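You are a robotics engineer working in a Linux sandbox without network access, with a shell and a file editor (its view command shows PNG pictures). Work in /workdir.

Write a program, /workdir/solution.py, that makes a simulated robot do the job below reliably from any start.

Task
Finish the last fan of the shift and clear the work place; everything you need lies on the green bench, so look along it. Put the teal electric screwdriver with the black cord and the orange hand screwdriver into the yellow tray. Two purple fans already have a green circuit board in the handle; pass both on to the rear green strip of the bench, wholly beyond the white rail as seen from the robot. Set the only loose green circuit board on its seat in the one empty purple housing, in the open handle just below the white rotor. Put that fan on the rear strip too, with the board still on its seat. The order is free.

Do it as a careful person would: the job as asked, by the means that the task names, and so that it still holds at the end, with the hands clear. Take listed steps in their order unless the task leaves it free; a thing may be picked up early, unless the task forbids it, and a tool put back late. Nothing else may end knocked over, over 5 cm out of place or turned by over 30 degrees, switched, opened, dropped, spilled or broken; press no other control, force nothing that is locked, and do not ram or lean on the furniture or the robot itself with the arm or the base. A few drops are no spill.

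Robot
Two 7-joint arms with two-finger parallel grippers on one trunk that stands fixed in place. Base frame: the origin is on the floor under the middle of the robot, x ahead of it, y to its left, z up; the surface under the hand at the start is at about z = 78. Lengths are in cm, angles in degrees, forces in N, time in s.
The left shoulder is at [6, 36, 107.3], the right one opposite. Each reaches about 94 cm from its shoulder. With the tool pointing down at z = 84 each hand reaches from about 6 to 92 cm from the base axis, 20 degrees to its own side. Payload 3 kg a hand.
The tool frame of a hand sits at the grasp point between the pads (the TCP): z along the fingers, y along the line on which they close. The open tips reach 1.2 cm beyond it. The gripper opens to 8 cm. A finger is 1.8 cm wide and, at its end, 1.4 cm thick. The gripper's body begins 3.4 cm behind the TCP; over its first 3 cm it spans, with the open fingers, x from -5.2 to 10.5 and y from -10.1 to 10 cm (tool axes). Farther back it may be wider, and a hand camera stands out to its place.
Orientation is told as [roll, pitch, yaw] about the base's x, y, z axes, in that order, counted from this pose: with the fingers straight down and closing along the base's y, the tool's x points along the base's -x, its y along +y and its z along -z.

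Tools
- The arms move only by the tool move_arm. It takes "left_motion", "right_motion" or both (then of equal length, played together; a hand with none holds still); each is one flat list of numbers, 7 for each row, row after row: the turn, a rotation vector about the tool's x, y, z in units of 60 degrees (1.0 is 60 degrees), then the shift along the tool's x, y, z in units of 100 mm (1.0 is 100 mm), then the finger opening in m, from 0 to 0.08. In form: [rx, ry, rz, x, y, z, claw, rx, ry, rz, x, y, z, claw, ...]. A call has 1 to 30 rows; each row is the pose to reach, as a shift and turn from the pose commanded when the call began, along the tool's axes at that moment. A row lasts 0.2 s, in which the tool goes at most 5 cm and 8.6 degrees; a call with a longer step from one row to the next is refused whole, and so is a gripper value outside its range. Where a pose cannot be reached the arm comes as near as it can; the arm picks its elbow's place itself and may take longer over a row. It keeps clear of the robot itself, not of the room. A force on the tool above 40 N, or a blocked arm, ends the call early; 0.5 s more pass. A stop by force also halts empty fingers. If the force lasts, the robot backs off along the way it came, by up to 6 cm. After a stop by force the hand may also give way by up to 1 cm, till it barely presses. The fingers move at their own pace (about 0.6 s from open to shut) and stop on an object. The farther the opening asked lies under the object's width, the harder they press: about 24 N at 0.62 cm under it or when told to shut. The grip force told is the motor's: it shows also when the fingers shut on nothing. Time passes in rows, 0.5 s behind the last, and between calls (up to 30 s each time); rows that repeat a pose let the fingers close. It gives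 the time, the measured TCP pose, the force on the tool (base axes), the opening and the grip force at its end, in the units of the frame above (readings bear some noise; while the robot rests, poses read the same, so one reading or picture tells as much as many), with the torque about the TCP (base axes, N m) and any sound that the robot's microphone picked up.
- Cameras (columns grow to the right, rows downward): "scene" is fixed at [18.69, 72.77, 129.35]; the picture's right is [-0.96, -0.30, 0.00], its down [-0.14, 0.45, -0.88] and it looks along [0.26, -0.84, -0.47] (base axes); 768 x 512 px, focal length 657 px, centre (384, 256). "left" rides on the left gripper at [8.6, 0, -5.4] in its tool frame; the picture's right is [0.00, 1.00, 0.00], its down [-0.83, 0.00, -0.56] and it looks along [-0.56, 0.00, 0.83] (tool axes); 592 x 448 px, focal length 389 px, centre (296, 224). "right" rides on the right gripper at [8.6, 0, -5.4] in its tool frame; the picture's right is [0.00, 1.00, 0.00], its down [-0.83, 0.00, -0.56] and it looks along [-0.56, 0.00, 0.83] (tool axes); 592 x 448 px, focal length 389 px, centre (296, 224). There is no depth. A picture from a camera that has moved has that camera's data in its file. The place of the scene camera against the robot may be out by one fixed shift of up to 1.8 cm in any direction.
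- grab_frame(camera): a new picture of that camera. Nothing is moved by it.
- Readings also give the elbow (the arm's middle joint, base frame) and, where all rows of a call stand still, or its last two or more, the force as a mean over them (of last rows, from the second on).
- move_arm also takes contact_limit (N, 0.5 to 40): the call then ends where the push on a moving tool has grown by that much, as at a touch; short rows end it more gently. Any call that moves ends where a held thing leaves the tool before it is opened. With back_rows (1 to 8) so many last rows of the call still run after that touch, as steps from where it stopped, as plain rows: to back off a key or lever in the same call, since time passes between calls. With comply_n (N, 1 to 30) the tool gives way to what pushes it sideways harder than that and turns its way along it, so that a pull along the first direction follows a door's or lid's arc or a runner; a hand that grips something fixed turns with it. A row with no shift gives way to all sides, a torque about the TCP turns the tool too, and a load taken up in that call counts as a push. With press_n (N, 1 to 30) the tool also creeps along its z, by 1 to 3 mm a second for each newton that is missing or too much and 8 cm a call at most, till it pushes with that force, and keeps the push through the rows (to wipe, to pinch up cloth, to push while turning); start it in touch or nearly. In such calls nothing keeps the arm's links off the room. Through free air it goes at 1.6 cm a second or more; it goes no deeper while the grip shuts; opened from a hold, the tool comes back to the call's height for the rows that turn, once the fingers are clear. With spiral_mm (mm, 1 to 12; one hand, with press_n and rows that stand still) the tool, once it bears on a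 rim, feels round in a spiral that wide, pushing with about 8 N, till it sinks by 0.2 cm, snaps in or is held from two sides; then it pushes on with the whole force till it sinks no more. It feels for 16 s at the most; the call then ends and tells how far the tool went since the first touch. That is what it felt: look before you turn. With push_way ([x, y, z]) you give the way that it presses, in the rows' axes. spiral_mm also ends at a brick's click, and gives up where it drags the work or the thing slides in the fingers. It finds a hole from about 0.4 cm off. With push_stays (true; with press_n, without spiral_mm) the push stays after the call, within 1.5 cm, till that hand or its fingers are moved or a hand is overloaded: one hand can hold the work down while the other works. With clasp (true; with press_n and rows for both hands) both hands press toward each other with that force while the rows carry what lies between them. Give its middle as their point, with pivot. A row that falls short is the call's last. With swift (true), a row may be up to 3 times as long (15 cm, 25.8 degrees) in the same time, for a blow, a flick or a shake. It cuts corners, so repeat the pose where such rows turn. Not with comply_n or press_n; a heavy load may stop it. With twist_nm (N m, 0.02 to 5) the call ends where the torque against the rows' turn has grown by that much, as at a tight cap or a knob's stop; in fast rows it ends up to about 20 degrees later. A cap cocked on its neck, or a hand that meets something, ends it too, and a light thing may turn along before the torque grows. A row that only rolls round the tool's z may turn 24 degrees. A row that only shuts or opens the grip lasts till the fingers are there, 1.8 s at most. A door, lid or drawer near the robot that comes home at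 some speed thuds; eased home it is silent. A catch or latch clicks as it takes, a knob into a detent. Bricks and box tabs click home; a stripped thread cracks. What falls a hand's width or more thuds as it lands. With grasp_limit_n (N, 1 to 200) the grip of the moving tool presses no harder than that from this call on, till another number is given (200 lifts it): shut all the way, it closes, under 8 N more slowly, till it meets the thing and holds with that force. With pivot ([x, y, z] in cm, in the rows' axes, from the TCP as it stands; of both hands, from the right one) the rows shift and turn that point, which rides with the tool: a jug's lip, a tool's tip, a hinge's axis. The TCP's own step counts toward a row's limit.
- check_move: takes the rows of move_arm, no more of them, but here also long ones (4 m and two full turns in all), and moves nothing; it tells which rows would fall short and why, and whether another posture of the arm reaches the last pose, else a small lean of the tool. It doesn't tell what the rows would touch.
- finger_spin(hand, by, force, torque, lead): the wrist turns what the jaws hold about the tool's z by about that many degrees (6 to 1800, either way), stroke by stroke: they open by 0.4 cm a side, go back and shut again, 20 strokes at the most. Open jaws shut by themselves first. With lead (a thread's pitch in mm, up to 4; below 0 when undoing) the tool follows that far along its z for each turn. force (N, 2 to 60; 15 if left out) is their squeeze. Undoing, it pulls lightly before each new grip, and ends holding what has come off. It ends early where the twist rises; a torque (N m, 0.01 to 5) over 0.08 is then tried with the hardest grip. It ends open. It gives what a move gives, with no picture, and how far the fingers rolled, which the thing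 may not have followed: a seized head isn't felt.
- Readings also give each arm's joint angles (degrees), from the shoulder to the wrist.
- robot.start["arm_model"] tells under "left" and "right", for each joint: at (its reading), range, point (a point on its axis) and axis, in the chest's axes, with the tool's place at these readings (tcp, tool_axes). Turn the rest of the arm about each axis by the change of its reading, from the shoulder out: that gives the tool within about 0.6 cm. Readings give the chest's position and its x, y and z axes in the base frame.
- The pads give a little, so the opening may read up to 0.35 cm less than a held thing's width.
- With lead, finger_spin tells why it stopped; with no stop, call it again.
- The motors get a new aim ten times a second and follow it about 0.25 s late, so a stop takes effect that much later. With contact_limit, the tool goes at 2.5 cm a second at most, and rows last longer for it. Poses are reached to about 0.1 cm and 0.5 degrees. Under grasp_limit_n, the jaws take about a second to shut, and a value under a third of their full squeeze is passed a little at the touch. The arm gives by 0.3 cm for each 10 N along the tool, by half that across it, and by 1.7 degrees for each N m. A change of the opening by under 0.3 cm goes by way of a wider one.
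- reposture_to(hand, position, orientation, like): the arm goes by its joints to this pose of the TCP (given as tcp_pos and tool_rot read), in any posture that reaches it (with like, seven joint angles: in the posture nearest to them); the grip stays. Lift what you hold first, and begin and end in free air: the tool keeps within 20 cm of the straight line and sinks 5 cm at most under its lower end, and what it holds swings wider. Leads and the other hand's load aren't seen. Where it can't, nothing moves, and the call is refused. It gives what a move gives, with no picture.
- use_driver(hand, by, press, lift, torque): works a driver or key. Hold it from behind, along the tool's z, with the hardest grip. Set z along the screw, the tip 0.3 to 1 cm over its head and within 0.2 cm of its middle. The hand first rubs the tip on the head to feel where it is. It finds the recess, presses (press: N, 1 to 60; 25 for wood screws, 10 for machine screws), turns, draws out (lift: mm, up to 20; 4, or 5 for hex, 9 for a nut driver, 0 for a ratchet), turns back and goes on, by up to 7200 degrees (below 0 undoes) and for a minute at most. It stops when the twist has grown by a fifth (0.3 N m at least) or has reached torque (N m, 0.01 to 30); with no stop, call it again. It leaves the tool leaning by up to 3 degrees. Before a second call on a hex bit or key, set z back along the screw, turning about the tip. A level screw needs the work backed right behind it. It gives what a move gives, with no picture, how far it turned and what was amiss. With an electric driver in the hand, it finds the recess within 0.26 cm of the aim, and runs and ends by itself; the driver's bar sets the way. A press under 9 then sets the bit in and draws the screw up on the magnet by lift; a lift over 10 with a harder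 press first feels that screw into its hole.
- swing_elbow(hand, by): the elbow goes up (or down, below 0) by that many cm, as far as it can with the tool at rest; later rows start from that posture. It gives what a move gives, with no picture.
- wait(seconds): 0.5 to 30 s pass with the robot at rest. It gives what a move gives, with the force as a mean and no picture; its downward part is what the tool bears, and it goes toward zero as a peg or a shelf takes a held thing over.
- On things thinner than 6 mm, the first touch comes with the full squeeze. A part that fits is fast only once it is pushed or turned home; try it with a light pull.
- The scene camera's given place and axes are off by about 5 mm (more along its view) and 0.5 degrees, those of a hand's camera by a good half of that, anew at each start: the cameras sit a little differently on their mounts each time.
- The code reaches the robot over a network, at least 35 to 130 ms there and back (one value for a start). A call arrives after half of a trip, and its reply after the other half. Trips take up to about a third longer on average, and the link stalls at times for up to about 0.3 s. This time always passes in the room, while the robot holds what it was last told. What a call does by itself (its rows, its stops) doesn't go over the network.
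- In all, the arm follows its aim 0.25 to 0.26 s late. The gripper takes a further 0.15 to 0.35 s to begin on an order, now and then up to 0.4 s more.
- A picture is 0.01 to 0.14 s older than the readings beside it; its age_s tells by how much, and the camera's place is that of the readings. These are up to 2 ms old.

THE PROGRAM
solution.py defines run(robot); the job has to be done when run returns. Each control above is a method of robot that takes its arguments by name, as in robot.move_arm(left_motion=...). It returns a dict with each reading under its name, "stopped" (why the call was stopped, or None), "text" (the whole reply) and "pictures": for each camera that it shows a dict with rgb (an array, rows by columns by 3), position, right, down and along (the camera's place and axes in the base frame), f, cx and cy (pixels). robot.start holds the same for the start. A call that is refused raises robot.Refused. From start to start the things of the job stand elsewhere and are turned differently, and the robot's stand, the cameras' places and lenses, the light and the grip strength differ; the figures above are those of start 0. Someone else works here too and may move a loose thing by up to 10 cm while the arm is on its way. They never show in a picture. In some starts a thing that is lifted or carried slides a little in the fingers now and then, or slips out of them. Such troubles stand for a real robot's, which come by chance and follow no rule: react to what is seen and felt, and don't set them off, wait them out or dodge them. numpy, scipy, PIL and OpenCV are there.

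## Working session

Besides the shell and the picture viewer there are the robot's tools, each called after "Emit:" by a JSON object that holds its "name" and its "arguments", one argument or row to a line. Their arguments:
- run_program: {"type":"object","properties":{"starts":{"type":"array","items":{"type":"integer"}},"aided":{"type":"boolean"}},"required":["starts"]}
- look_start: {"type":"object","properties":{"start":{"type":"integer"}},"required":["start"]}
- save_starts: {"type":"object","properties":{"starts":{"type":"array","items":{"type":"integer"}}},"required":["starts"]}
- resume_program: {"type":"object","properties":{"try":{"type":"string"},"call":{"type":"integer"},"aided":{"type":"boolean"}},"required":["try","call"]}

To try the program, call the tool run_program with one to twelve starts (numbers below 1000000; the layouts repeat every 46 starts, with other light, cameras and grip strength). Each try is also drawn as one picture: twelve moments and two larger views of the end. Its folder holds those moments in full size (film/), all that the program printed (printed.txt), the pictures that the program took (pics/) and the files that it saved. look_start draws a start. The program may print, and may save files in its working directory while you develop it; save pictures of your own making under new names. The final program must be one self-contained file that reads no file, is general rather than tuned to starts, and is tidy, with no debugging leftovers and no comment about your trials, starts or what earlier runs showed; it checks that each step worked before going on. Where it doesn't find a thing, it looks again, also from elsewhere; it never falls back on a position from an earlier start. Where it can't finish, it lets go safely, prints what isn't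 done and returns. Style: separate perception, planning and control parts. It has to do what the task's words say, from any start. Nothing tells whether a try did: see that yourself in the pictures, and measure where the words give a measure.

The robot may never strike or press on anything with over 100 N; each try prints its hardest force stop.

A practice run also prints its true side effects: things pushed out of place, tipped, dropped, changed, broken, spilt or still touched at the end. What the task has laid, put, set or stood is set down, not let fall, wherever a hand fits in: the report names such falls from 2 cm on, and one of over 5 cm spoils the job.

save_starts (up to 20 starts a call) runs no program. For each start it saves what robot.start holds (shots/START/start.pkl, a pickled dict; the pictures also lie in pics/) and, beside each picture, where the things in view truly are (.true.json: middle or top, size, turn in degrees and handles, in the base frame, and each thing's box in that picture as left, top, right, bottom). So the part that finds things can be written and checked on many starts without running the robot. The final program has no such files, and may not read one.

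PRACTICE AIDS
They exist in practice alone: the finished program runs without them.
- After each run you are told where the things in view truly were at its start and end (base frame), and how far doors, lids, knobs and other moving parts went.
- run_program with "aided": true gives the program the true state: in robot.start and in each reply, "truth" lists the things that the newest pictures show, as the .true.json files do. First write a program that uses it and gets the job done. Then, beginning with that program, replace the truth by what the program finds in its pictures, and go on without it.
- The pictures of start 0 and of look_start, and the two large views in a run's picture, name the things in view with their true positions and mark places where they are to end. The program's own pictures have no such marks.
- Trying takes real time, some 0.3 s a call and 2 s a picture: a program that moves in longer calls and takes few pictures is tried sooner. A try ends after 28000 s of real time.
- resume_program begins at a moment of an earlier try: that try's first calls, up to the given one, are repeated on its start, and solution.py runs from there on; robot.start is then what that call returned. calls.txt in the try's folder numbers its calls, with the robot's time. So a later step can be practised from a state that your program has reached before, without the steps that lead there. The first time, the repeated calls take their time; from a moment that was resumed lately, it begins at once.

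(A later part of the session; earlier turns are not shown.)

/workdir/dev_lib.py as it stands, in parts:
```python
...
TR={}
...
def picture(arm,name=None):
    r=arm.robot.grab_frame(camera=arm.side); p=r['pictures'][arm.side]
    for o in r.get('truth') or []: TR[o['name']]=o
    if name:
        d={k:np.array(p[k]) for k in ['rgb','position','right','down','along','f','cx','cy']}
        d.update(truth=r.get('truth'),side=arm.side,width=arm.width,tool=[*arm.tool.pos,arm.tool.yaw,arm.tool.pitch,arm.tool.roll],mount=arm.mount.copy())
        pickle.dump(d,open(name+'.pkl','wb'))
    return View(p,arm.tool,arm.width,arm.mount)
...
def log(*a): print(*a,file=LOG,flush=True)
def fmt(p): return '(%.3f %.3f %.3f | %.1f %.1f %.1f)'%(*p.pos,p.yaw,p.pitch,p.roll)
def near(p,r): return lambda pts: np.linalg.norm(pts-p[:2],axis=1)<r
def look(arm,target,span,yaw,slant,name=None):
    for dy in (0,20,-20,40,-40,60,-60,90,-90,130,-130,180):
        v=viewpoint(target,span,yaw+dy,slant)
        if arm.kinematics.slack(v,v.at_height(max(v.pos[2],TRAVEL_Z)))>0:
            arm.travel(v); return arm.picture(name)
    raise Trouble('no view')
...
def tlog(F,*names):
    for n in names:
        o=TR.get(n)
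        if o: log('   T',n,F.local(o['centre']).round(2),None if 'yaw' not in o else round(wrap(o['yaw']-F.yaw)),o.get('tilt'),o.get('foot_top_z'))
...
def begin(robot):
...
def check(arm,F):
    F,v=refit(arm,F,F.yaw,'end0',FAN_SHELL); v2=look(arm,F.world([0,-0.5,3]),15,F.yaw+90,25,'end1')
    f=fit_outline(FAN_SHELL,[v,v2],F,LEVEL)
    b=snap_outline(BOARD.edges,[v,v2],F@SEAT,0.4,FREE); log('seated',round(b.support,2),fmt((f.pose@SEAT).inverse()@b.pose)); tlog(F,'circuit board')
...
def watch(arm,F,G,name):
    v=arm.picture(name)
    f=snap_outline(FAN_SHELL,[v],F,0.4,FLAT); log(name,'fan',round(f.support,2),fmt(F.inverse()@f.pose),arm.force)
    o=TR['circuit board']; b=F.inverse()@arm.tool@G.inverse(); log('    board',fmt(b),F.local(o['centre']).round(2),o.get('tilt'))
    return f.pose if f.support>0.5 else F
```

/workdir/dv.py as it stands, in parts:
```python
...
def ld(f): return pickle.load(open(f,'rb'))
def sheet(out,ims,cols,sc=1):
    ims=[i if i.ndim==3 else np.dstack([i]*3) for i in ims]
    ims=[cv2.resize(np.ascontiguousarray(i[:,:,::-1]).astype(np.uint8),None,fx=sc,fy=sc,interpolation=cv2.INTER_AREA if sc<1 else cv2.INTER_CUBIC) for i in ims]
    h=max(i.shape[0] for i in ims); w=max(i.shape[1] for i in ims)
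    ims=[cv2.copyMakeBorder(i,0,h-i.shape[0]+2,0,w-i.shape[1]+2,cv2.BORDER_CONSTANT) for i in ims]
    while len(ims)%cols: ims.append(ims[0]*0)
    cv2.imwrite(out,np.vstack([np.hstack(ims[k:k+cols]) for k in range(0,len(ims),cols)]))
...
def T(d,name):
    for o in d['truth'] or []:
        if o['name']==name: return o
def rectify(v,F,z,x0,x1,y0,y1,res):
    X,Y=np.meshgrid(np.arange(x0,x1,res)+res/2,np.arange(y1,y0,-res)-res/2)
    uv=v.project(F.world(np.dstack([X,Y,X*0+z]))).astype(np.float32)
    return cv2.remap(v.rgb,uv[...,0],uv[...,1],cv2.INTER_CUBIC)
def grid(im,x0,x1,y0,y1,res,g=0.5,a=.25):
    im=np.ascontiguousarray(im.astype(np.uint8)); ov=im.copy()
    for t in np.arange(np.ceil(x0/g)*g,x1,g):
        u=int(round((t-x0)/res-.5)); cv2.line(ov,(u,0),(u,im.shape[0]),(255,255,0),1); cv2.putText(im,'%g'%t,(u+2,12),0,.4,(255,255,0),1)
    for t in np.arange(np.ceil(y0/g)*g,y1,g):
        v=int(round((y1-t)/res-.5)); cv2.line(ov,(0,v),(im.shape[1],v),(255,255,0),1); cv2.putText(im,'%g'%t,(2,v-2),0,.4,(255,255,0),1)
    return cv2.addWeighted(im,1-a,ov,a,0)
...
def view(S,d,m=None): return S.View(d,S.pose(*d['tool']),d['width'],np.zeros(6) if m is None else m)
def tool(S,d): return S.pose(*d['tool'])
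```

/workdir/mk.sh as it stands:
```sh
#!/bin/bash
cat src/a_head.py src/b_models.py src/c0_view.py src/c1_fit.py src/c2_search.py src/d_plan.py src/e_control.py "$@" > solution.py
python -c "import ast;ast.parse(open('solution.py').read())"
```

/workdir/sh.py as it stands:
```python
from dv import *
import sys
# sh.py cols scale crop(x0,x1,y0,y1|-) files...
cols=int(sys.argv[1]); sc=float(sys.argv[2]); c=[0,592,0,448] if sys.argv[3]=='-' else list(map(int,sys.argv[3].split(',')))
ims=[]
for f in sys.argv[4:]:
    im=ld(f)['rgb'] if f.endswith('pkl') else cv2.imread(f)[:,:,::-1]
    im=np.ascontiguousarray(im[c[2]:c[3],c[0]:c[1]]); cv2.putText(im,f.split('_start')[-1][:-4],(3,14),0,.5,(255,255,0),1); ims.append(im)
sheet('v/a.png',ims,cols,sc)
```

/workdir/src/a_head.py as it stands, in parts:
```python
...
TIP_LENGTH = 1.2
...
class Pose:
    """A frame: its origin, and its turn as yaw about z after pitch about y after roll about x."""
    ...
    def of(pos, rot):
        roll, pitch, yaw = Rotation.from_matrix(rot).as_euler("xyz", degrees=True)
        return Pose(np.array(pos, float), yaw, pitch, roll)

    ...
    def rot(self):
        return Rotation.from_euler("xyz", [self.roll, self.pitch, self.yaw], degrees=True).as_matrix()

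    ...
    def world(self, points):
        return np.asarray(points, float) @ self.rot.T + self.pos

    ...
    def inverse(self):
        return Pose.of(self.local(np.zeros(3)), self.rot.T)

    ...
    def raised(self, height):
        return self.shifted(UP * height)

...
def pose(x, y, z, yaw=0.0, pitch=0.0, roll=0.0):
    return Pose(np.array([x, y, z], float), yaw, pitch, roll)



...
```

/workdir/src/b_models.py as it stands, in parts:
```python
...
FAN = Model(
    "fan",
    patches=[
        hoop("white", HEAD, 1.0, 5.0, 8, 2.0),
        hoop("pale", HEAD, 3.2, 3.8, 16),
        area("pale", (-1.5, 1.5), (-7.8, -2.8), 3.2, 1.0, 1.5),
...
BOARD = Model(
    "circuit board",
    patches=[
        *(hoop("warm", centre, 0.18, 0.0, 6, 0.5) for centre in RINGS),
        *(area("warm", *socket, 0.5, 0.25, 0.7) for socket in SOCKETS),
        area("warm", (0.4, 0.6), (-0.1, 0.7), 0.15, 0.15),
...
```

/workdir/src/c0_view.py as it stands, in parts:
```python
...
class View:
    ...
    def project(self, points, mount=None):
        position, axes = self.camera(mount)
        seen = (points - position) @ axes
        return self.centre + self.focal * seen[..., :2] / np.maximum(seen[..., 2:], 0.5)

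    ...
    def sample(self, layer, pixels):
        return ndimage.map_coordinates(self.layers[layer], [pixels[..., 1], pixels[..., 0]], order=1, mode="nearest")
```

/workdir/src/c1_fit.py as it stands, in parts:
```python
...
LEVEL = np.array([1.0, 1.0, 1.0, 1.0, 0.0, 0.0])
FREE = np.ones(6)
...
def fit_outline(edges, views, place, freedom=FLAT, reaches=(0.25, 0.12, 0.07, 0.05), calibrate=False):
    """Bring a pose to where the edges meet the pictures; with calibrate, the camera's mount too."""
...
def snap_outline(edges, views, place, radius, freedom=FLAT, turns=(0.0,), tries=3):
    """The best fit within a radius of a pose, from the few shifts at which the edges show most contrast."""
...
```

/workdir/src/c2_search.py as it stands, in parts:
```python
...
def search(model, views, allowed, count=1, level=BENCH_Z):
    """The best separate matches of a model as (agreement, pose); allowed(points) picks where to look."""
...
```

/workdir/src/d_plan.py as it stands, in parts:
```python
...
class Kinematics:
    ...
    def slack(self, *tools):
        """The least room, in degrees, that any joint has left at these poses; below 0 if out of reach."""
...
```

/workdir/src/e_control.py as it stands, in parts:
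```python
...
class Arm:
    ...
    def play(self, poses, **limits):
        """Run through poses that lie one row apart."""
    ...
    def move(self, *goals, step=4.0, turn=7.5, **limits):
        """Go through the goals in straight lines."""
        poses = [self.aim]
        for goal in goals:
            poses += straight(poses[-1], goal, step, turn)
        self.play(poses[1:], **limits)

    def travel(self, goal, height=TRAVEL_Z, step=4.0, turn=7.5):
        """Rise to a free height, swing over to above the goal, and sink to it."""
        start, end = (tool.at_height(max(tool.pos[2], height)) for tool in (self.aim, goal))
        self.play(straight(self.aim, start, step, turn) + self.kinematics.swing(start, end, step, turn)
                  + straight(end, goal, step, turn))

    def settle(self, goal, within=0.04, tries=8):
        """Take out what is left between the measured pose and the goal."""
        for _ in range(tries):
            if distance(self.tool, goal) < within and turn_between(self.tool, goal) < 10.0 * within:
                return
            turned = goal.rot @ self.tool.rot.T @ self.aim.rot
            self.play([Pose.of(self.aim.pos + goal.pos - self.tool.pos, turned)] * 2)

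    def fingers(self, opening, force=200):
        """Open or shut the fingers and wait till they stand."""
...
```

View /workdir/v/a.png

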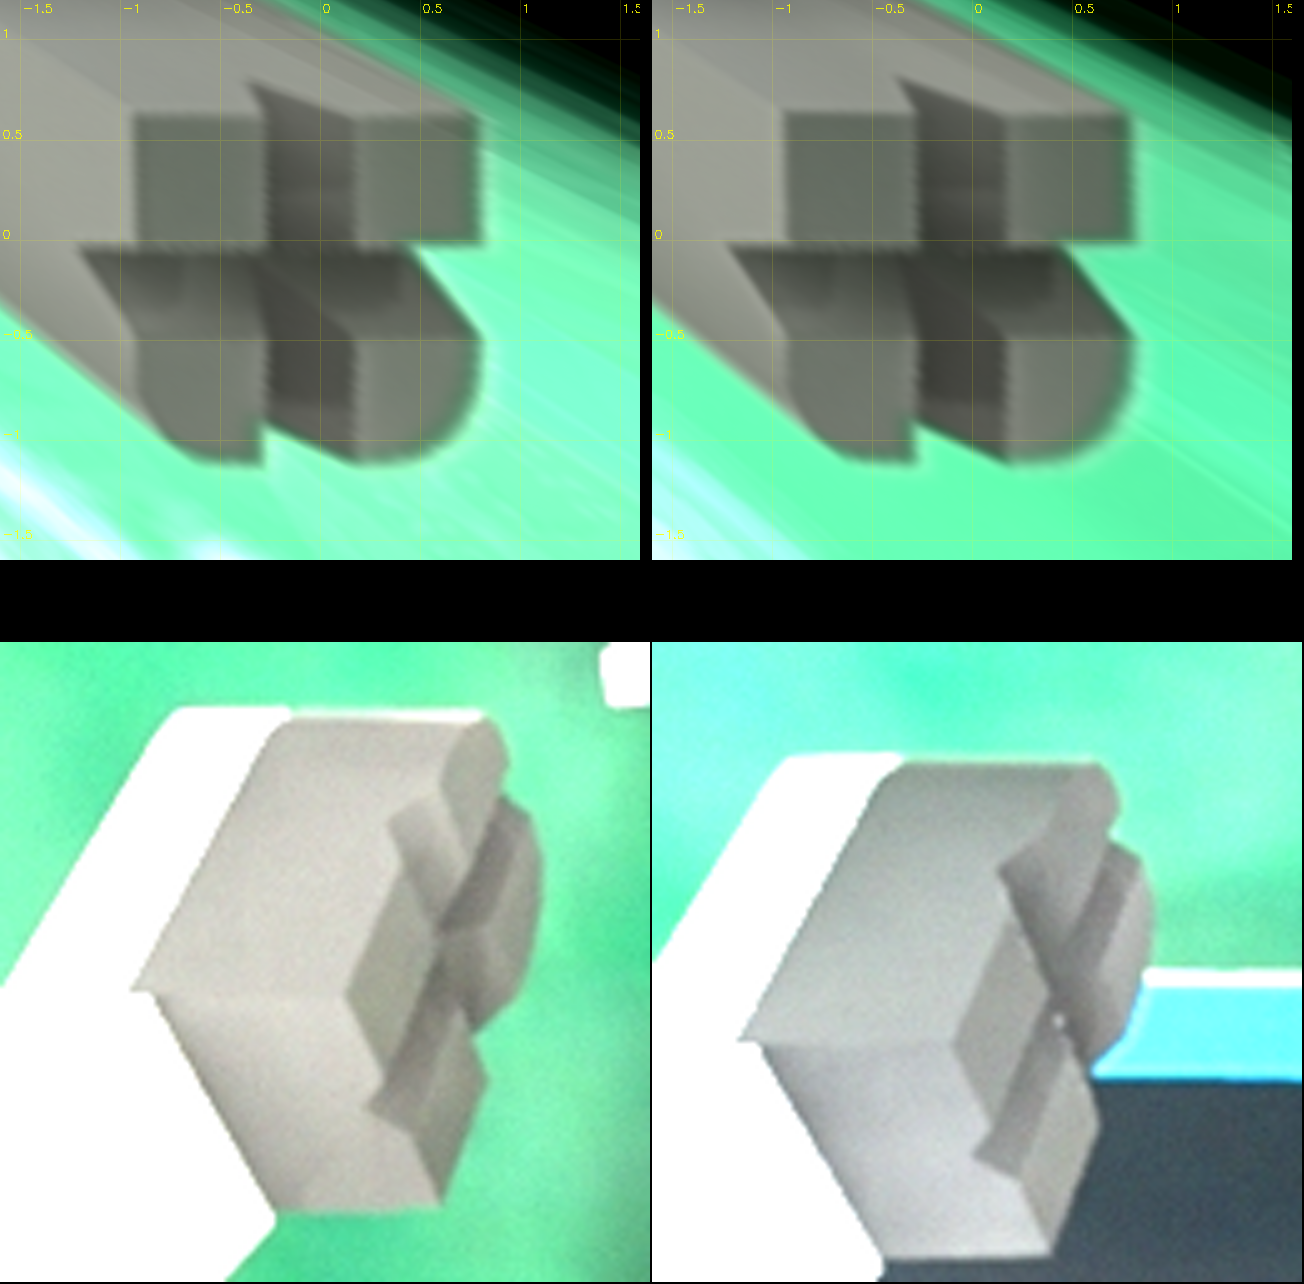

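```bash
cd /workdir; cat > t22.py <<'E'
from dv import *
import t9
S=t9.S
G=S.pose(-0.9,-0.6,1.48,180)
for r in ('019_start2','019_start0','018_start0','018_start2'):
  for n in ('pre','grip','s0','s1','s2','s5','s7','s8','o8','o3'):
    if not os.path.exists(f'runs/{r}/{n}.pkl'): continue
    d=ld(f'runs/{r}/{n}.pkl'); v=view(S,d,d['mount']); t=v.tool
    m=np.zeros(6)
    fs=[S.snap_outline(S.BOARD.edges,[v],t@G.inverse()@S.pose(0,0,0,0,p),0.2,S.FREE,tries=1) for p in (-5,0,5)]
    f=max(fs,key=lambda f:f.support); g=(t@G.inverse()).inverse()@f.pose
    print(r,n,np.round([f.support for f in fs],2),g.pos.round(2),np.round([g.yaw,g.pitch,g.roll],1),'tilt',round(f.pose.tilt,1),T(d,'circuit board')['tilt'])
E
python t22.py
```

```text
019_start2 pre [0.74 0.81 0.75] [-0.05  0.01  0.03] [0.3 0.6 1.4] tilt 12.3 12
019_start2 grip [0.73 0.73 0.74] [-0.01 -0.03  0.03] [-0.4 -2.1  1.3] tilt 9.6 10
019_start2 s0 [0.55 0.51 0.54] [ 0.15 -0.03  0.18] [-2.2 -3.9  1.9] tilt 26.2 29
019_start2 s1 [0.51 0.55 0.56] [-0.08 -0.03 -0.06] [-1.3 -0.4  0.4] tilt 29.6 29
019_start2 s2 [0.65 0.61 0.68] [-0.17 -0.03 -0.13] [-1.8  0.2  1. ] tilt 22.2 20
019_start2 s5 [0.62 0.66 0.67] [ 0.15 -0.02  0.17] [-0.8  1.1 -1.1] tilt 3.1 6
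019_start2 s7 [0.65 0.64 0.57] [ 0.01 -0.04  0.06] [ 0.1 -2.6  1.4] tilt 2.9 2
019_start2 s8 [0.62 0.61 0.54] [-0.04 -0.03  0.03] [ 0.5 -2.4  1.9] tilt 3.2 2
019_start0 pre [0.66 0.65 0.5 ] [-0.25 -0.01 -0.1 ] [-0.6 -4.4  4.3] tilt 9.2 8
019_start0 grip [0.32 0.3  0.26] [-0.64 -0.09 -0.56] [ 3.1 -5.   0.5] tilt 7.7 10
019_start0 s0 [0.24 0.29 0.28] [ 0.03  0.12 -0.07] [ 2.  -0.3 -2. ] tilt 29.5 9
019_start0 s1 [0.26 0.31 0.29] [-0.4  -0.07 -0.37] [-2.4 -5.6  0.5] tilt 24.4 9
019_start0 s2 [0.24 0.23 0.22] [-0.33  0.25 -0.32] [ 0.1 -4.4  0.6] tilt 17.8 9
019_start0 s5 [0.34 0.28 0.35] [-0.1  -0.18  0.01] [ 8.1  3.4 -0.9] tilt 1.4 9
019_start0 s7 [0.26 0.31 0.41] [-0.14  0.26  0.02] [-2.8  1.3  7.7] tilt 7.7 9
019_start0 s8 [0.29 0.27 0.28] [-0.08 -0.03 -0.19] [ -5.1 -10.3   7.3] tilt 12.7 9
018_start0 pre [0.73 0.74 0.68] [-0.07 -0.22  0.07] [ 0.5 -1.5 -0.5] tilt 10.5 11
018_start0 grip [0.59 0.42 0.49] [-0.42 -0.14 -0.2 ] [-1.8 -4.1 -1.9] tilt 8.2 7
018_start0 o8 [0.79 0.75 0.6 ] [-0.29  0.03 -0.03] [-1.3 -4.   1.9] tilt 4.3 4
018_start0 o3 [0.77 0.7  0.62] [-0.29  0.02 -0.03] [-1.4 -3.8  1.9] tilt 4.1 4
018_start2 pre [0.74 0.68 0.65] [0.07 0.   0.01] [ 0.8 -5.   3.6] tilt 7.7 9
018_start2 grip [0.68 0.63 0.61] [0.09 0.03 0.02] [-0.1 -5.7 -0.7] tilt 6.1 8
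018_start2 o8 [0.67 0.65 0.42] [-0.07  0.02 -0.1 ] [-0.1 -3.5  1. ] tilt 3.8 4
018_start2 o3 [0.66 0.68 0.42] [-0.07  0.03 -0.14] [-1.1 -2.9 -0.1] tilt 3.0 4
```

```bash
cd /workdir; cat > t23.py <<'E'
from dv import *
import t9
S=t9.S
ims=[]
G=S.pose(-0.9,-0.6,1.48,180)
for f in ('019_start2/pre','019_start2/s0','018_start0/o8','018_start2/o8'):
    d=ld(f'runs/{f}.pkl'); v=view(S,d,d['mount']); c=v.project(v.tool.world([-0.9,-0.6,-1.48])); x,y=int(c[0]),int(c[1])
    ims.append(cv2.resize(np.clip(v.rgb[y-65:y+75,x-75:x+75]*1.4,0,255),None,fx=4.8,fy=4.8,interpolation=cv2.INTER_CUBIC).clip(0,255))
sheet('v/a.png',ims,2)
E
python t23.py
```

```text
(no output)
```

View /workdir/v/a.png

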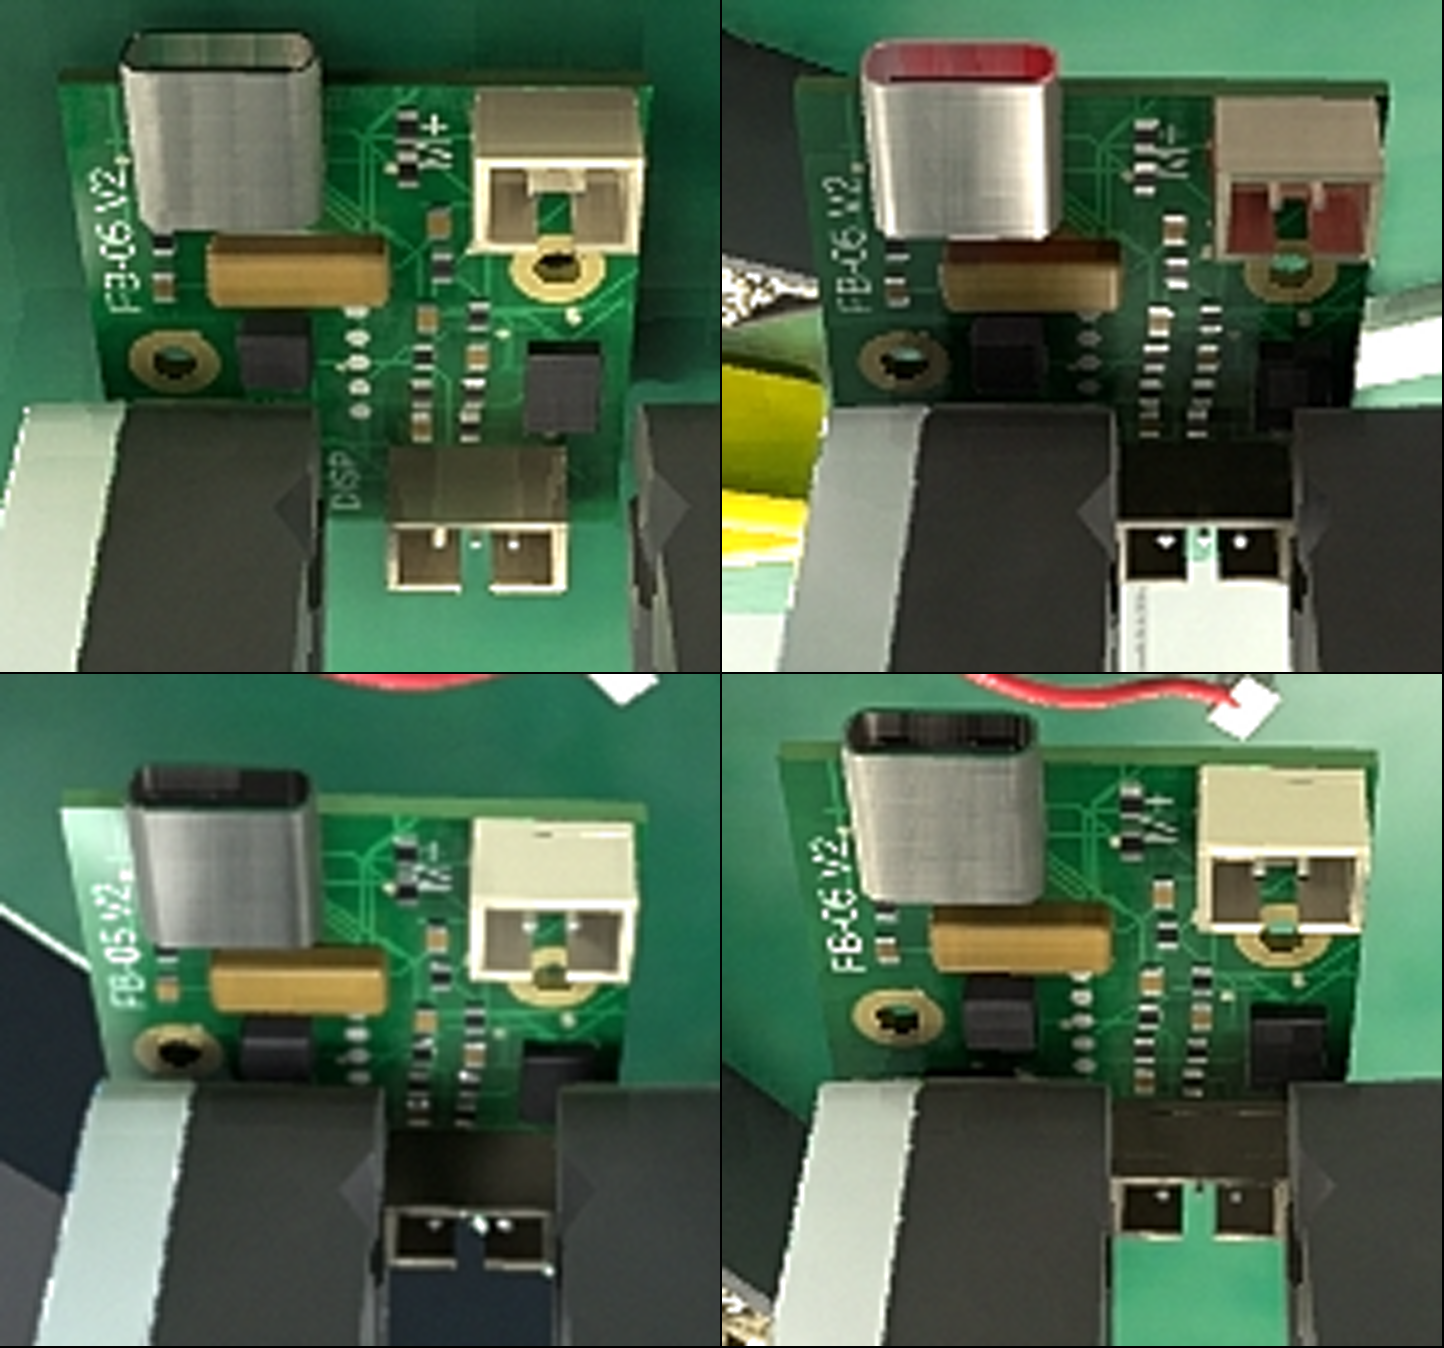

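```bash
cd /workdir; cat > t24.py <<'E'
from dv import *
import t9
S=t9.S
data=[]
for r in ('019_start0','019_start2'):
    ds=[ld(f'runs/{r}/side{k}.pkl') for k in (0,1)]; vs=[view(S,d,d['mount']) for d in ds]
    o=T(ds[0],'current fan housing'); F=S.snap_outline(S.FAN.edges,vs,S.pose(*o['centre'][:2],78,o['yaw']),0.4,S.FLAT); print(F.support); data+=[(v,F.pose) for v in vs]
cal=ld('cal2.pkl'); top=[]
for (r,side),(p,yaw,m) in list(cal.items())[:8]:
    d=ld(f'{r}/fan_{side}0.pkl'); top.append((view(S,d,m),S.Pose(p,yaw)))
xs=np.arange(-2.3,1.6,.02); zs=np.arange(2.4,4.8,.02)
for y in np.arange(1.05,-4.3,-0.3):
    X,Z=np.meshgrid(xs,zs); P=np.dstack([X,X*0+y,Z])
    s=np.mean([v.sample('red',v.project(F.world(P))) for v,F in data],0)+np.mean([v.sample('red',v.project(F.world(P))) for v,F in top],0)
    t=''
    for side in (-1,1):
        w=np.clip(s*(X*side>0)-0.85*(s*(X*side>0)).max(),0,1); c=((w*X).sum()/w.sum(),(w*Z).sum()/w.sum()); t+='  x %.2f z %.2f (%.2f)'%(*c,(s*(X*side>0)).max())
    print('y %.2f'%y,t)
a=(-2.6,2.6,-3,1.8,0.008)
allv=[(view(S,ld(f),m),S.Pose(p,yaw)) for (r,side),(p,yaw,m) in cal.items() for f in glob.glob(f'{r}/fan_{side}?.pkl')]
ims=[grid(np.clip(np.mean([rectify(v,F,z,*a) for v,F in allv],0)*1.8-130,0,255),*a,a=.15) for z in (3.065,3.38)]
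# wall faces
for k,x in ((0,1.99),(1,-1.56)):
  b=(-3,1.8,2.4,4.4,0.008)
  v,F=data[2+k]; ims.append(grid(rectify(v,F@S.pose(x,0,0,90,0,90),0,*b),*b,a=.2))
sheet('v/a.png',ims,2)
E
python t24.py
```

```text
0.6898496240601504
0.8139097744360902
y 1.05   x -0.75 z 3.77 (1.97)  x 0.91 z 3.74 (2.00)
y 0.75   x -1.00 z 3.98 (2.00)  x 0.94 z 3.98 (2.00)
y 0.45   x -1.24 z 4.04 (2.00)  x 0.96 z 4.06 (2.00)
y 0.15   x -1.45 z 4.07 (2.00)  x 0.98 z 4.10 (2.00)
y -0.15   x -1.61 z 4.06 (2.00)  x 1.00 z 4.09 (2.00)
y -0.45   x -1.72 z 4.05 (2.00)  x 1.03 z 4.08 (2.00)
y -0.75   x -1.78 z 4.02 (2.00)  x 1.06 z 4.04 (2.00)
y -1.05   x -1.79 z 3.99 (2.00)  x 1.08 z 4.00 (2.00)
y -1.35   x -1.77 z 3.95 (2.00)  x 1.10 z 3.93 (2.00)
y -1.65   x -1.72 z 3.87 (2.00)  x 1.10 z 3.86 (2.00)
y -1.95   x -1.65 z 3.76 (2.00)  x 1.08 z 3.76 (2.00)
y -2.25   x -1.60 z 3.64 (2.00)  x 1.06 z 3.62 (2.00)
y -2.55   x -1.50 z 3.48 (2.00)  x 1.03 z 3.47 (2.00)
y -2.85   x -1.40 z 3.30 (2.00)  x 1.00 z 3.29 (2.00)
y -3.15   x -1.30 z 3.15 (1.91)  x 0.97 z 3.11 (2.00)
y -3.45   x -1.19 z 3.34 (1.50)  x 0.94 z 2.93 (2.00)
y -3.75   x -1.13 z 3.35 (1.50)  x 0.91 z 2.82 (1.99)
y -4.05   x -1.14 z 2.73 (1.50)  x 0.89 z 2.78 (1.96)
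```

View /workdir/v/a.png

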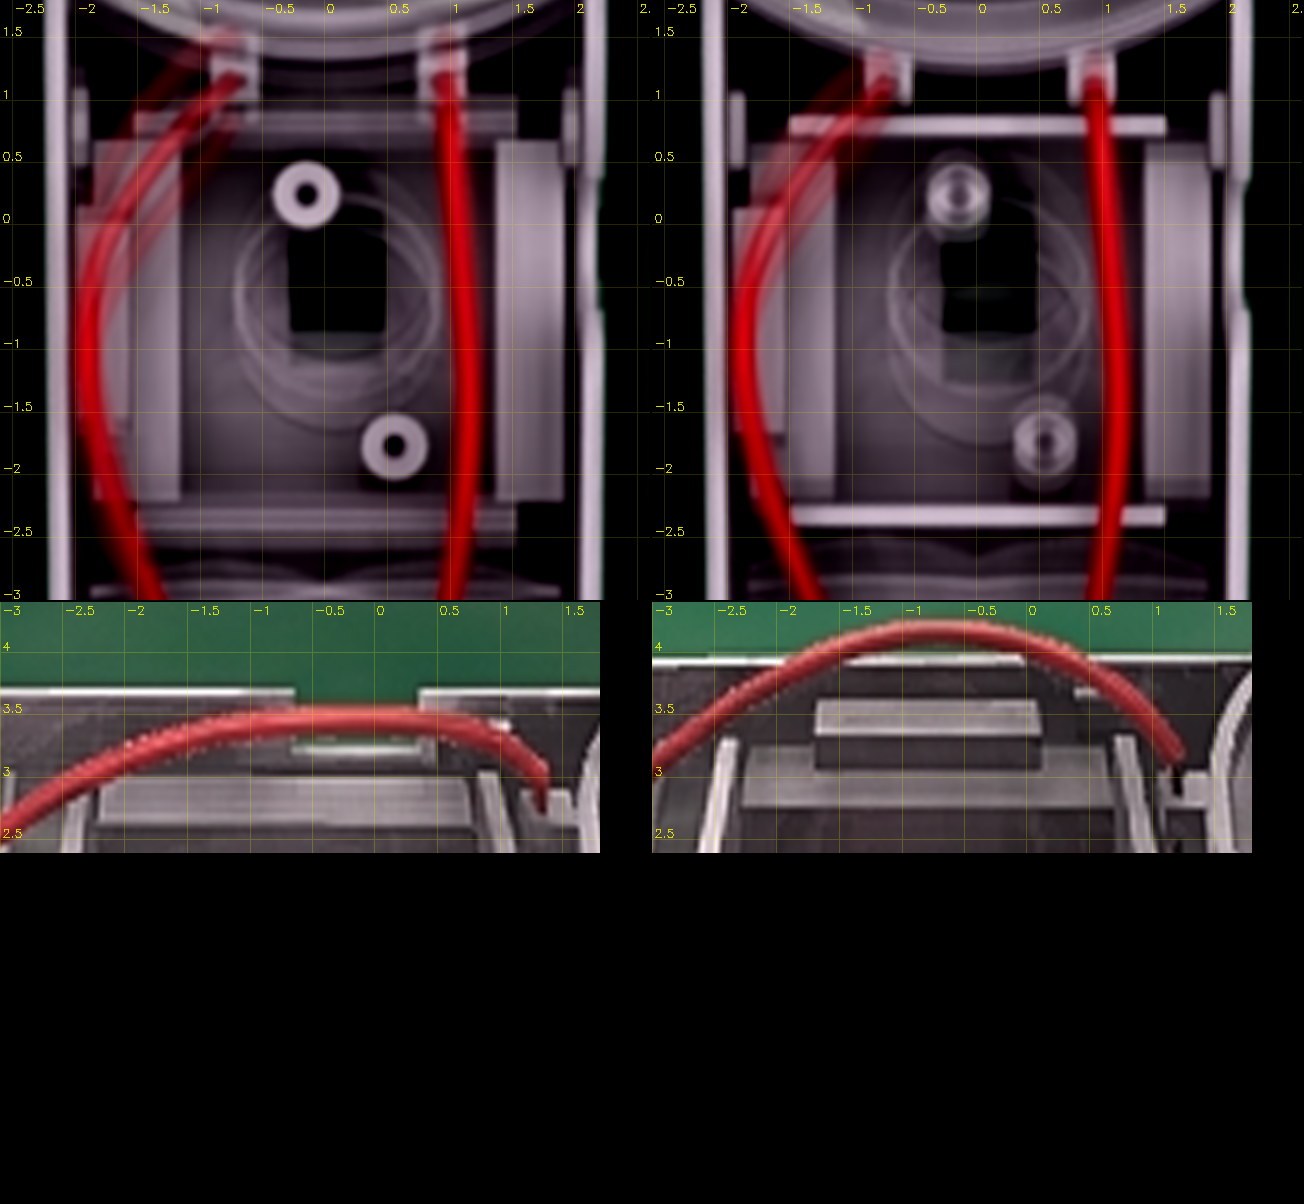

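```bash
cd /workdir; cat >> dev_lib.py <<'E'
def corner(cx,cy,cz,pitch,roll,yaw=0): return pose(cx,cy,cz,yaw,pitch,roll)@pose(-1.61,1.42,0.1)
def find_board(arm):
    for k in range(2):
        B0=TR['circuit board']['centre']; v=look(arm,B0,16,TR['circuit board']['yaw']+180,0)
    sc,p=search(BOARD,[v],near(np.array(B0),2))[0]
    f=snap_outline(BOARD.edges,[v],p@BOARD.rest,0.3,LEVEL); B=f.pose
    v1=look(arm,B.pos,14,B.yaw+120,35,'bside'); v2=look(arm,B.pos,14,B.yaw+240,35,'bside2')
    f=fit_outline(BOARD.edges,[v,v1,v2],B,FREE); log('board',round(f.support,2),fmt(f.pose)); return f.pose
def pick3(arm,F,path,gx=-0.9,gz=0.3,probe=False):
    for attempt in range(3):
        arm.opening=1.5
        B=find_board(arm); pickle.dump([*B.pos,B.yaw,B.pitch,B.roll],open(f'B{attempt}.pk','wb'))
        grips=[pose(gx,-0.6,gz+TIP_LENGTH,fl) for fl in (180,0)]
        sl=[arm.kinematics.slack(B@g,*[F@p@g for p in path]) for g in grips]; log('slack',np.round(sl))
        G=grips[int(np.argmax(np.minimum(sl,0)))]
        arm.travel(B@G.raised(2)); arm.move(B@G.raised(0.4),step=0.5); arm.settle(B@G.raised(0.4),0.08,3); arm.picture(f'ref{attempt}')
        if probe and attempt==0:
            for h in (0.2,0.12,0.06,0,-0.05,-0.1,-0.15,0.2):
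                arm.play([Pose.of(arm.aim.pos+(B@G.raised(h)).pos-arm.tool.pos,arm.aim.rot)]*2); arm.picture(); log('  probe',h,fmt(B.inverse()@arm.tool),TR['circuit board']['tilt'],arm.force)
        arm.move(B@G,step=0.15); arm.settle(B@G,0.05); arm.picture('pre')
        log('pre',fmt(B.inverse()@arm.tool),TR['circuit board']['tilt'])
        arm.fingers(0,6); arm.picture('grip'); log('width',arm.width,arm.force,fmt(B.inverse()@arm.tool),TR['circuit board']['tilt'])
        arm.fingers(0,14); log('width',arm.width)
        arm.move(arm.aim.raised(2),step=0.5)
        if arm.width>0.7: return G
E
cat > dev_x.py <<'E'
def run(robot):
    arm,F=begin(robot)
    path=[corner(*p) for p in [(0.2,-2.0,5.5,30,8),(0.2,-2.0,3.35,30,8),(0.7,-2.0,3.2,25,8),(1.45,-2.0,3.2,20,8),(1.5,-2.05,3.65,15,0),(2.05,-2.6,3.72,12,0),(2.05,-2.6,3.72,-3,0),(1.88,-2.0,3.7,-3,0)]]
    end=[corner(*p) for p in [(1.9,-1.95,3.48,-5,6),(1.85,-2.3,3.45,-5,6),(1.78,-2.5,3.1,0,0)]]
    G=pick3(arm,F,path,probe=True)
    arm.travel(F@path[0]@G); arm.settle(F@path[0]@G,0.08,2); watch(arm,F,G,'s0'); F0=F
    for k,p in enumerate(path[1:]):
        arm.move(F@p@G,step=0.25,turn=2); arm.settle(F@p@G,0.08,2); F1=watch(arm,F,G,f's{k+1}'); tlog(F0,'current fan housing')
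        if k>=5: F=F1
    for k,p in enumerate(end):
        arm.move(F@p@G,step=0.1,turn=1.5); watch(arm,F,G,f't{k}')
    arm.fingers(1.3); arm.picture('t3'); arm.move(arm.aim.raised(3),step=0.4)
    check(arm,F)
E
./mk.sh dev_lib.py dev_x.py
```

```text
(no output)
```

Emit:
{"name": "run_program", "arguments": {
  "starts": [0,3],
  "aided": true
}}

```text
start 0: the program crashed; ended at 32 s after 16 calls; force stops 0; side effects: none; picture: runs/020_start0/film.png
truly, at the start (base frame, cm): electric screwdriver middle [29.7, -26.0, 79.9], turned 7.0 degrees; yellow tray middle [50.8, -39.7, 80.0], turned -91.0 degrees; hand screwdriver middle [47.1, 21.3, 79.5], turned -76.0 degrees; right finished fan housing middle [63.0, 18.7, 81.3], turned -93.0 degrees; rear bench strip top [84.0, 1.0, 78.0], turned -90.0 degrees; left finished fan housing middle [63.0, 28.0, 81.3], turned -96.0 degrees; circuit board middle [56.3, -17.8, 78.4], turned -155.0 degrees; current fan board seat top [37.2, -0.2, 80.8], turned 56.0 degrees; current fan housing middle [36.5, -0.1, 80.5], turned 56.0 degrees; display lead middle [61.3, 18.0, 82.4]; motor lead middle [62.2, 20.5, 82.6]; wide display plug middle [58.3, 18.7, 81.6], turned 57.0 degrees; fitted circuit board middle [62.3, 18.5, 82.1], turned -93.0 degrees; narrow motor plug middle [60.6, 21.5, 81.5], turned -93.0 degrees; display lead middle [62.0, 26.2, 82.6]; wide display plug middle [60.3, 25.6, 81.5], turned -96.0 degrees
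truly, at the end (base frame, cm): electric screwdriver middle [29.7, -26.0, 79.9], turned 7.0 degrees; yellow tray middle [50.8, -39.7, 80.0], turned -91.0 degrees; hand screwdriver middle [47.1, 21.3, 79.5], turned -76.0 degrees; right finished fan housing middle [63.0, 18.7, 81.3], turned -93.0 degrees; rear bench strip top [84.0, 1.0, 78.0], turned -90.0 degrees; left finished fan housing middle [63.0, 28.0, 81.3], turned -96.0 degrees; circuit board middle [54.3, -23.6, 78.4], turned 176.0 degrees; current fan board seat top [37.2, -0.2, 80.8], turned 56.0 degrees; current fan housing middle [36.5, -0.1, 80.5], turned 56.0 degrees; screw tray middle [43.2, -14.9, 79.5], turned -100.0 degrees; motor lead middle [37.0, -2.1, 81.6]; display lead middle [38.4, -0.2, 81.6]; torque ring middle [29.0, -16.2, 79.9], turned to 45.0 degrees (shut 0.0, open 180.0); screwdriver bit middle [28.6, -13.2, 79.9], turned to -0.0 degrees (shut 0.0, open 360.0); start lever middle [27.0, -23.5, 79.9], turned to -0.0 degrees (shut 0.0, open 8.0); current fan rotor middle [32.5, 2.6, 82.0], turned to -0.0 degrees (shut 0.0, open 360.0)
truly, parts that move: torque ring turns from 0 (shut) to 180 (open) degrees: 45 at the start, 45 to 45 on the way, 45 at the end; screwdriver bit turns from 0 (shut) to 360 (open) degrees: -0 at the start, -0 to -0 on the way, -0 at the end; start lever turns from 0 (shut) to 8 (open) degrees: -0 at the start, -0 to -0 on the way, -0 at the end; current fan rotor turns from 0 (shut) to 360 (open) degrees: -0 at the start, -0 to -0 on the way, -0 at the end
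Traceback (most recent call last):
  File "solution.py", line 955, in run
    G=pick3(arm,F,path,probe=True)
  File "solution.py", line 937, in pick3
    B=find_board(arm); pickle.dump([*B.pos,B.yaw,B.pitch,B.roll],open(f'B{attempt}.pk','wb'))
  File "solution.py", line 930, in find_board
    sc,p=search(BOARD,[v],near(np.array(B0),2))[0]
         ~~~~~~~~~~~~~~~~~~~~~~~~~~~~~~~~~~~~~~^^^
IndexError: list index out of range

start 3: the program crashed; ended at 66 s after 47 calls; force stops 0; side effects: board is still touched; picture: runs/020_start3/film.png
truly, at the start (base frame, cm): electric screwdriver middle [29.8, -25.9, 79.9], turned 7.0 degrees; yellow tray middle [51.9, -39.9, 80.0], turned 171.0 degrees; hand screwdriver middle [42.9, 17.9, 79.5], turned -84.0 degrees; right finished fan housing middle [63.0, 18.7, 81.3], turned -93.0 degrees; rear bench strip top [84.0, 1.0, 78.0], turned -90.0 degrees; left finished fan housing middle [63.0, 28.0, 81.3], turned -96.0 degrees; circuit board middle [53.5, 0.7, 78.4], turned 171.0 degrees; current fan board seat top [34.1, 1.1, 80.8], turned -91.0 degrees; current fan housing middle [34.8, 1.4, 80.5], turned -91.0 degrees; display lead middle [62.0, 26.3, 82.6]; narrow motor plug middle [58.4, 28.6, 81.6], turned 4.0 degrees; motor lead middle [61.4, 28.7, 82.4]; motor lead middle [62.2, 20.5, 82.6]; wide display plug middle [58.3, 18.7, 81.6], turned 57.0 degrees; wide display plug middle [60.3, 25.7, 81.5], turned -96.0 degrees; display lead middle [61.3, 18.0, 82.4]
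truly, at the end (base frame, cm): electric screwdriver middle [29.8, -25.9, 79.9], turned 7.0 degrees; yellow tray middle [51.9, -39.9, 80.0], turned 171.0 degrees; hand screwdriver middle [42.9, 17.9, 79.5], turned -84.0 degrees; right finished fan housing middle [63.0, 18.7, 81.3], turned -93.0 degrees; rear bench strip top [84.0, 1.0, 78.0], turned -90.0 degrees; left finished fan housing middle [63.0, 28.0, 81.3], turned -96.0 degrees; circuit board middle [53.5, 0.8, 78.5], turned 171.0 degrees; current fan board seat top [34.1, 1.1, 80.8], turned -91.0 degrees; current fan housing middle [34.8, 1.4, 80.5], turned -91.0 degrees; current fan rotor middle [39.6, 1.3, 82.0], turned to 0.0 degrees (shut 0.0, open 360.0); wide display plug middle [58.3, 18.7, 81.6], turned 57.0 degrees; display lead middle [61.3, 18.0, 82.4]; fitted circuit board middle [62.3, 18.5, 82.1], turned -93.0 degrees; screw tray middle [43.2, -14.9, 79.5], turned -100.0 degrees; motor lead middle [62.2, 20.5, 82.6]; motor lead middle [33.3, 2.8, 81.6]
truly, parts that move: torque ring turns from 0 (shut) to 180 (open) degrees: 45 at the start, 45 to 45 on the way, 45 at the end; start lever turns from 0 (shut) to 8 (open) degrees: -0 at the start, -0 to -0 on the way, -0 at the end; current fan rotor turns from 0 (shut) to 360 (open) degrees: 0 at the start, 0 to 0 on the way, 0 at the end; screwdriver bit turns from 0 (shut) to 360 (open) degrees: -0 at the start, -0 to -0 on the way, -0 at the end; direction switch slides from 0 (shut) to 14 (open) mm: 0 at the start, 0 to 0 on the way, 0 at the end; right finished fan rotor turns from 0 (shut) to 360 (open) degrees: -0 at the start, -0 to -0 on the way, -0 at the end
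Traceback (most recent call last):
  File "solution.py", line 955, in run
    G=pick3(arm,F,path,probe=True)
  File "solution.py", line 947, in pick3
    arm.fingers(0,6); arm.picture('grip'); log('width',arm.width,arm.force,fmt(B.inverse()@arm.tool),TR['circuit board']['tilt'])
    ~~~~~~~~~~~^^^^^
  File "solution.py", line 760, in fingers
    self.play([self.aim] * 4, grasp_limit_n=force)
    ~~~~~~~~~^^^^^^^^^^^^^^^^^^^^^^^^^^^^^^^^^^^^^
  File "solution.py", line 730, in play
    raise (Slipped if "left the tool" in stopped else Touched)(stopped)
<run_path>.Slipped: stopped in row 3 (left hand): the held thing left the tool; the commanded pose is now the measured one
```

```bash
cd /workdir; cat runs/020_start*/log.txt; tail -5 runs/020_start3/calls.txt | cut -c1-250; python sh.py 3 2.2 196,396,230,430 runs/020_start3/{ref0,pre}.pkl; ls runs/020_start3/pics | tail -14
```

```text
cal [1.0, 0.99, 0.98, 0.98] 0.89 [ 0.16  0.16  0.03  0.07 -0.08 -0.08]
cal [0.99, 0.95, 0.96, 0.95] 0.95 [-0.14 -0.07 -0.39  0.25  0.14  0.03]
board 0.94 (53.685 0.706 78.432 | 171.1 12.3 0.0)
slack [-7. 17.]
  probe 0.2 (-0.921 -0.582 1.731 | -0.1 -0.1 -0.2) 12 [0.  0.4 0.2]
  probe 0.12 (-0.908 -0.564 1.611 | -0.1 -0.1 -0.2) 12 [-0.9  0.5 -1.1]
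  probe 0.06 (-0.864 -0.661 1.529 | -0.1 -0.1 -0.2) 12 [-0.1  0.6  0.3]
  probe 0 (-1.006 -0.603 1.518 | -0.1 -0.1 -0.2) 12 [-0.9  0.5  0.2]
  probe -0.05 (-0.868 -0.553 1.467 | -0.1 -0.1 -0.2) 12 [-0.3 -1.5 -0.3]
  probe -0.1 (-0.835 -0.609 1.453 | -0.1 -0.1 -0.2) 12 [-0.1 -0.9  3.2]
  probe -0.15 (-0.901 -0.630 1.439 | -0.1 -0.2 -0.2) 6 [-0.1 -0.8  3.5]
  probe 0.2 (-0.912 -0.640 1.498 | -0.1 -0.2 -0.3) 9 [ 0.8  0.5 -0.1]
pre (-0.917 -0.640 1.517 | -0.1 0.1 0.2) 9
43 63.4 s move_arm
44 63.5 s grab_frame
45 64.2 s move_arm
46 64.3 s grab_frame
47 66.2 s move_arm
042_left.json
042_left.png
044_left.json
044_left.png
046_left.json
046_left.png
048_left.json
048_left.png
050_left.json
050_left.png
053_left.json
053_left.png
055_left.json
055_left.png
```

View /workdir/v/a.png

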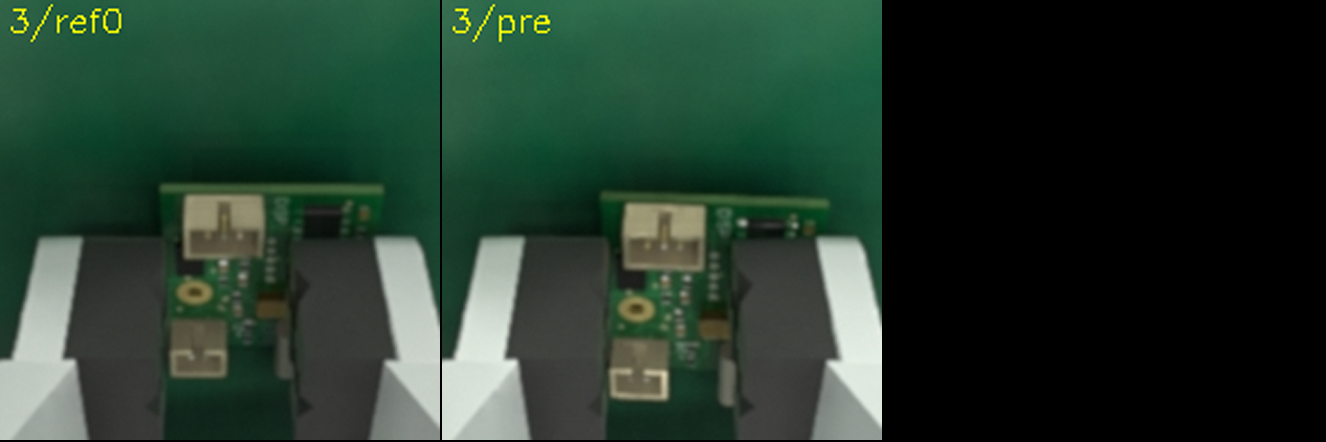

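```bash
cd /workdir; cat >> dev_lib.py <<'E'
def find_board(arm,tag=''):
    while True:
        B0=TR['circuit board']['centre']; v=look(arm,B0,16,TR['circuit board']['yaw']+180,0)
        if np.linalg.norm(np.subtract(B0,TR['circuit board']['centre']))<1: break
    sc,p=search(BOARD,[v],near(np.array(B0),2))[0]
    f=snap_outline(BOARD.edges,[v],p@BOARD.rest,0.3,LEVEL); B=f.pose
    v1=look(arm,B.pos,14,B.yaw+130,35,'bside'+tag); v2=look(arm,B.pos,14,B.yaw+230,35,'bsidf'+tag)
    f=max((fit_outline(BOARD.edges,[v,v1,v2],replace(B,pitch=p,roll=r),FREE) for p,r in ((12,0),(0,8),(0,-8))),key=lambda f:f.support)
    pickle.dump([*f.pose.pos,f.pose.yaw,f.pose.pitch,f.pose.roll],open(f'B{tag}.pk','wb'))
    log('board',round(f.support,2),fmt(f.pose)); return f.pose
def grip_trial(arm,k,gx,gz,force):
    arm.opening=1.5
    B=find_board(arm,str(k))
    grips=[pose(gx,-0.6,gz+TIP_LENGTH,fl) for fl in (180,0)]
    sl=[arm.kinematics.slack(B@g) for g in grips]
    G=grips[int(np.argmax(np.minimum(sl,0)))]
    arm.travel(B@G.raised(2)); arm.move(B@G.raised(0.45),step=0.5); arm.settle(B@G.raised(0.45),0.06,3); arm.picture(f'ref{k}')
    arm.play([replace(arm.aim,pos=arm.aim.pos-B.rot[:,2]*h) for h in (.15,.3,.4,.45)]); arm.picture()
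    txt=f'  TRIAL {gx} {gz} {force} pre {fmt(B.inverse()@arm.tool)} tilt {TR["circuit board"]["tilt"]} F {arm.force[2]}'
    try:
        arm.fingers(0,force); txt+=f' w {arm.width} F {arm.force[2]}'
        arm.move(arm.aim.raised(2),step=0.5); arm.fingers(0,16); arm.picture(f'held{k}'); txt+=f' w {arm.width} tilt {TR["circuit board"]["tilt"]} z {TR["circuit board"]["centre"][2]}'
        arm.move(arm.aim.raised(-1.85),step=0.5)
    except Trouble as e: txt+=' LOST'
    log(txt)
    try: arm.fingers(1.5)
    except Trouble: pass
    arm.move(arm.aim.raised(3),step=1)
E
cat > dev_x.py <<'E'
def run(robot):
    arm,F=begin(robot)
    k=0
    for gz in (0.3,0.22,0.15):
        for gx in (-0.95,-1.1,-1.27):
            grip_trial(arm,k,gx,gz,8); k+=1
E
./mk.sh dev_lib.py dev_x.py
```

```text
(no output)
```

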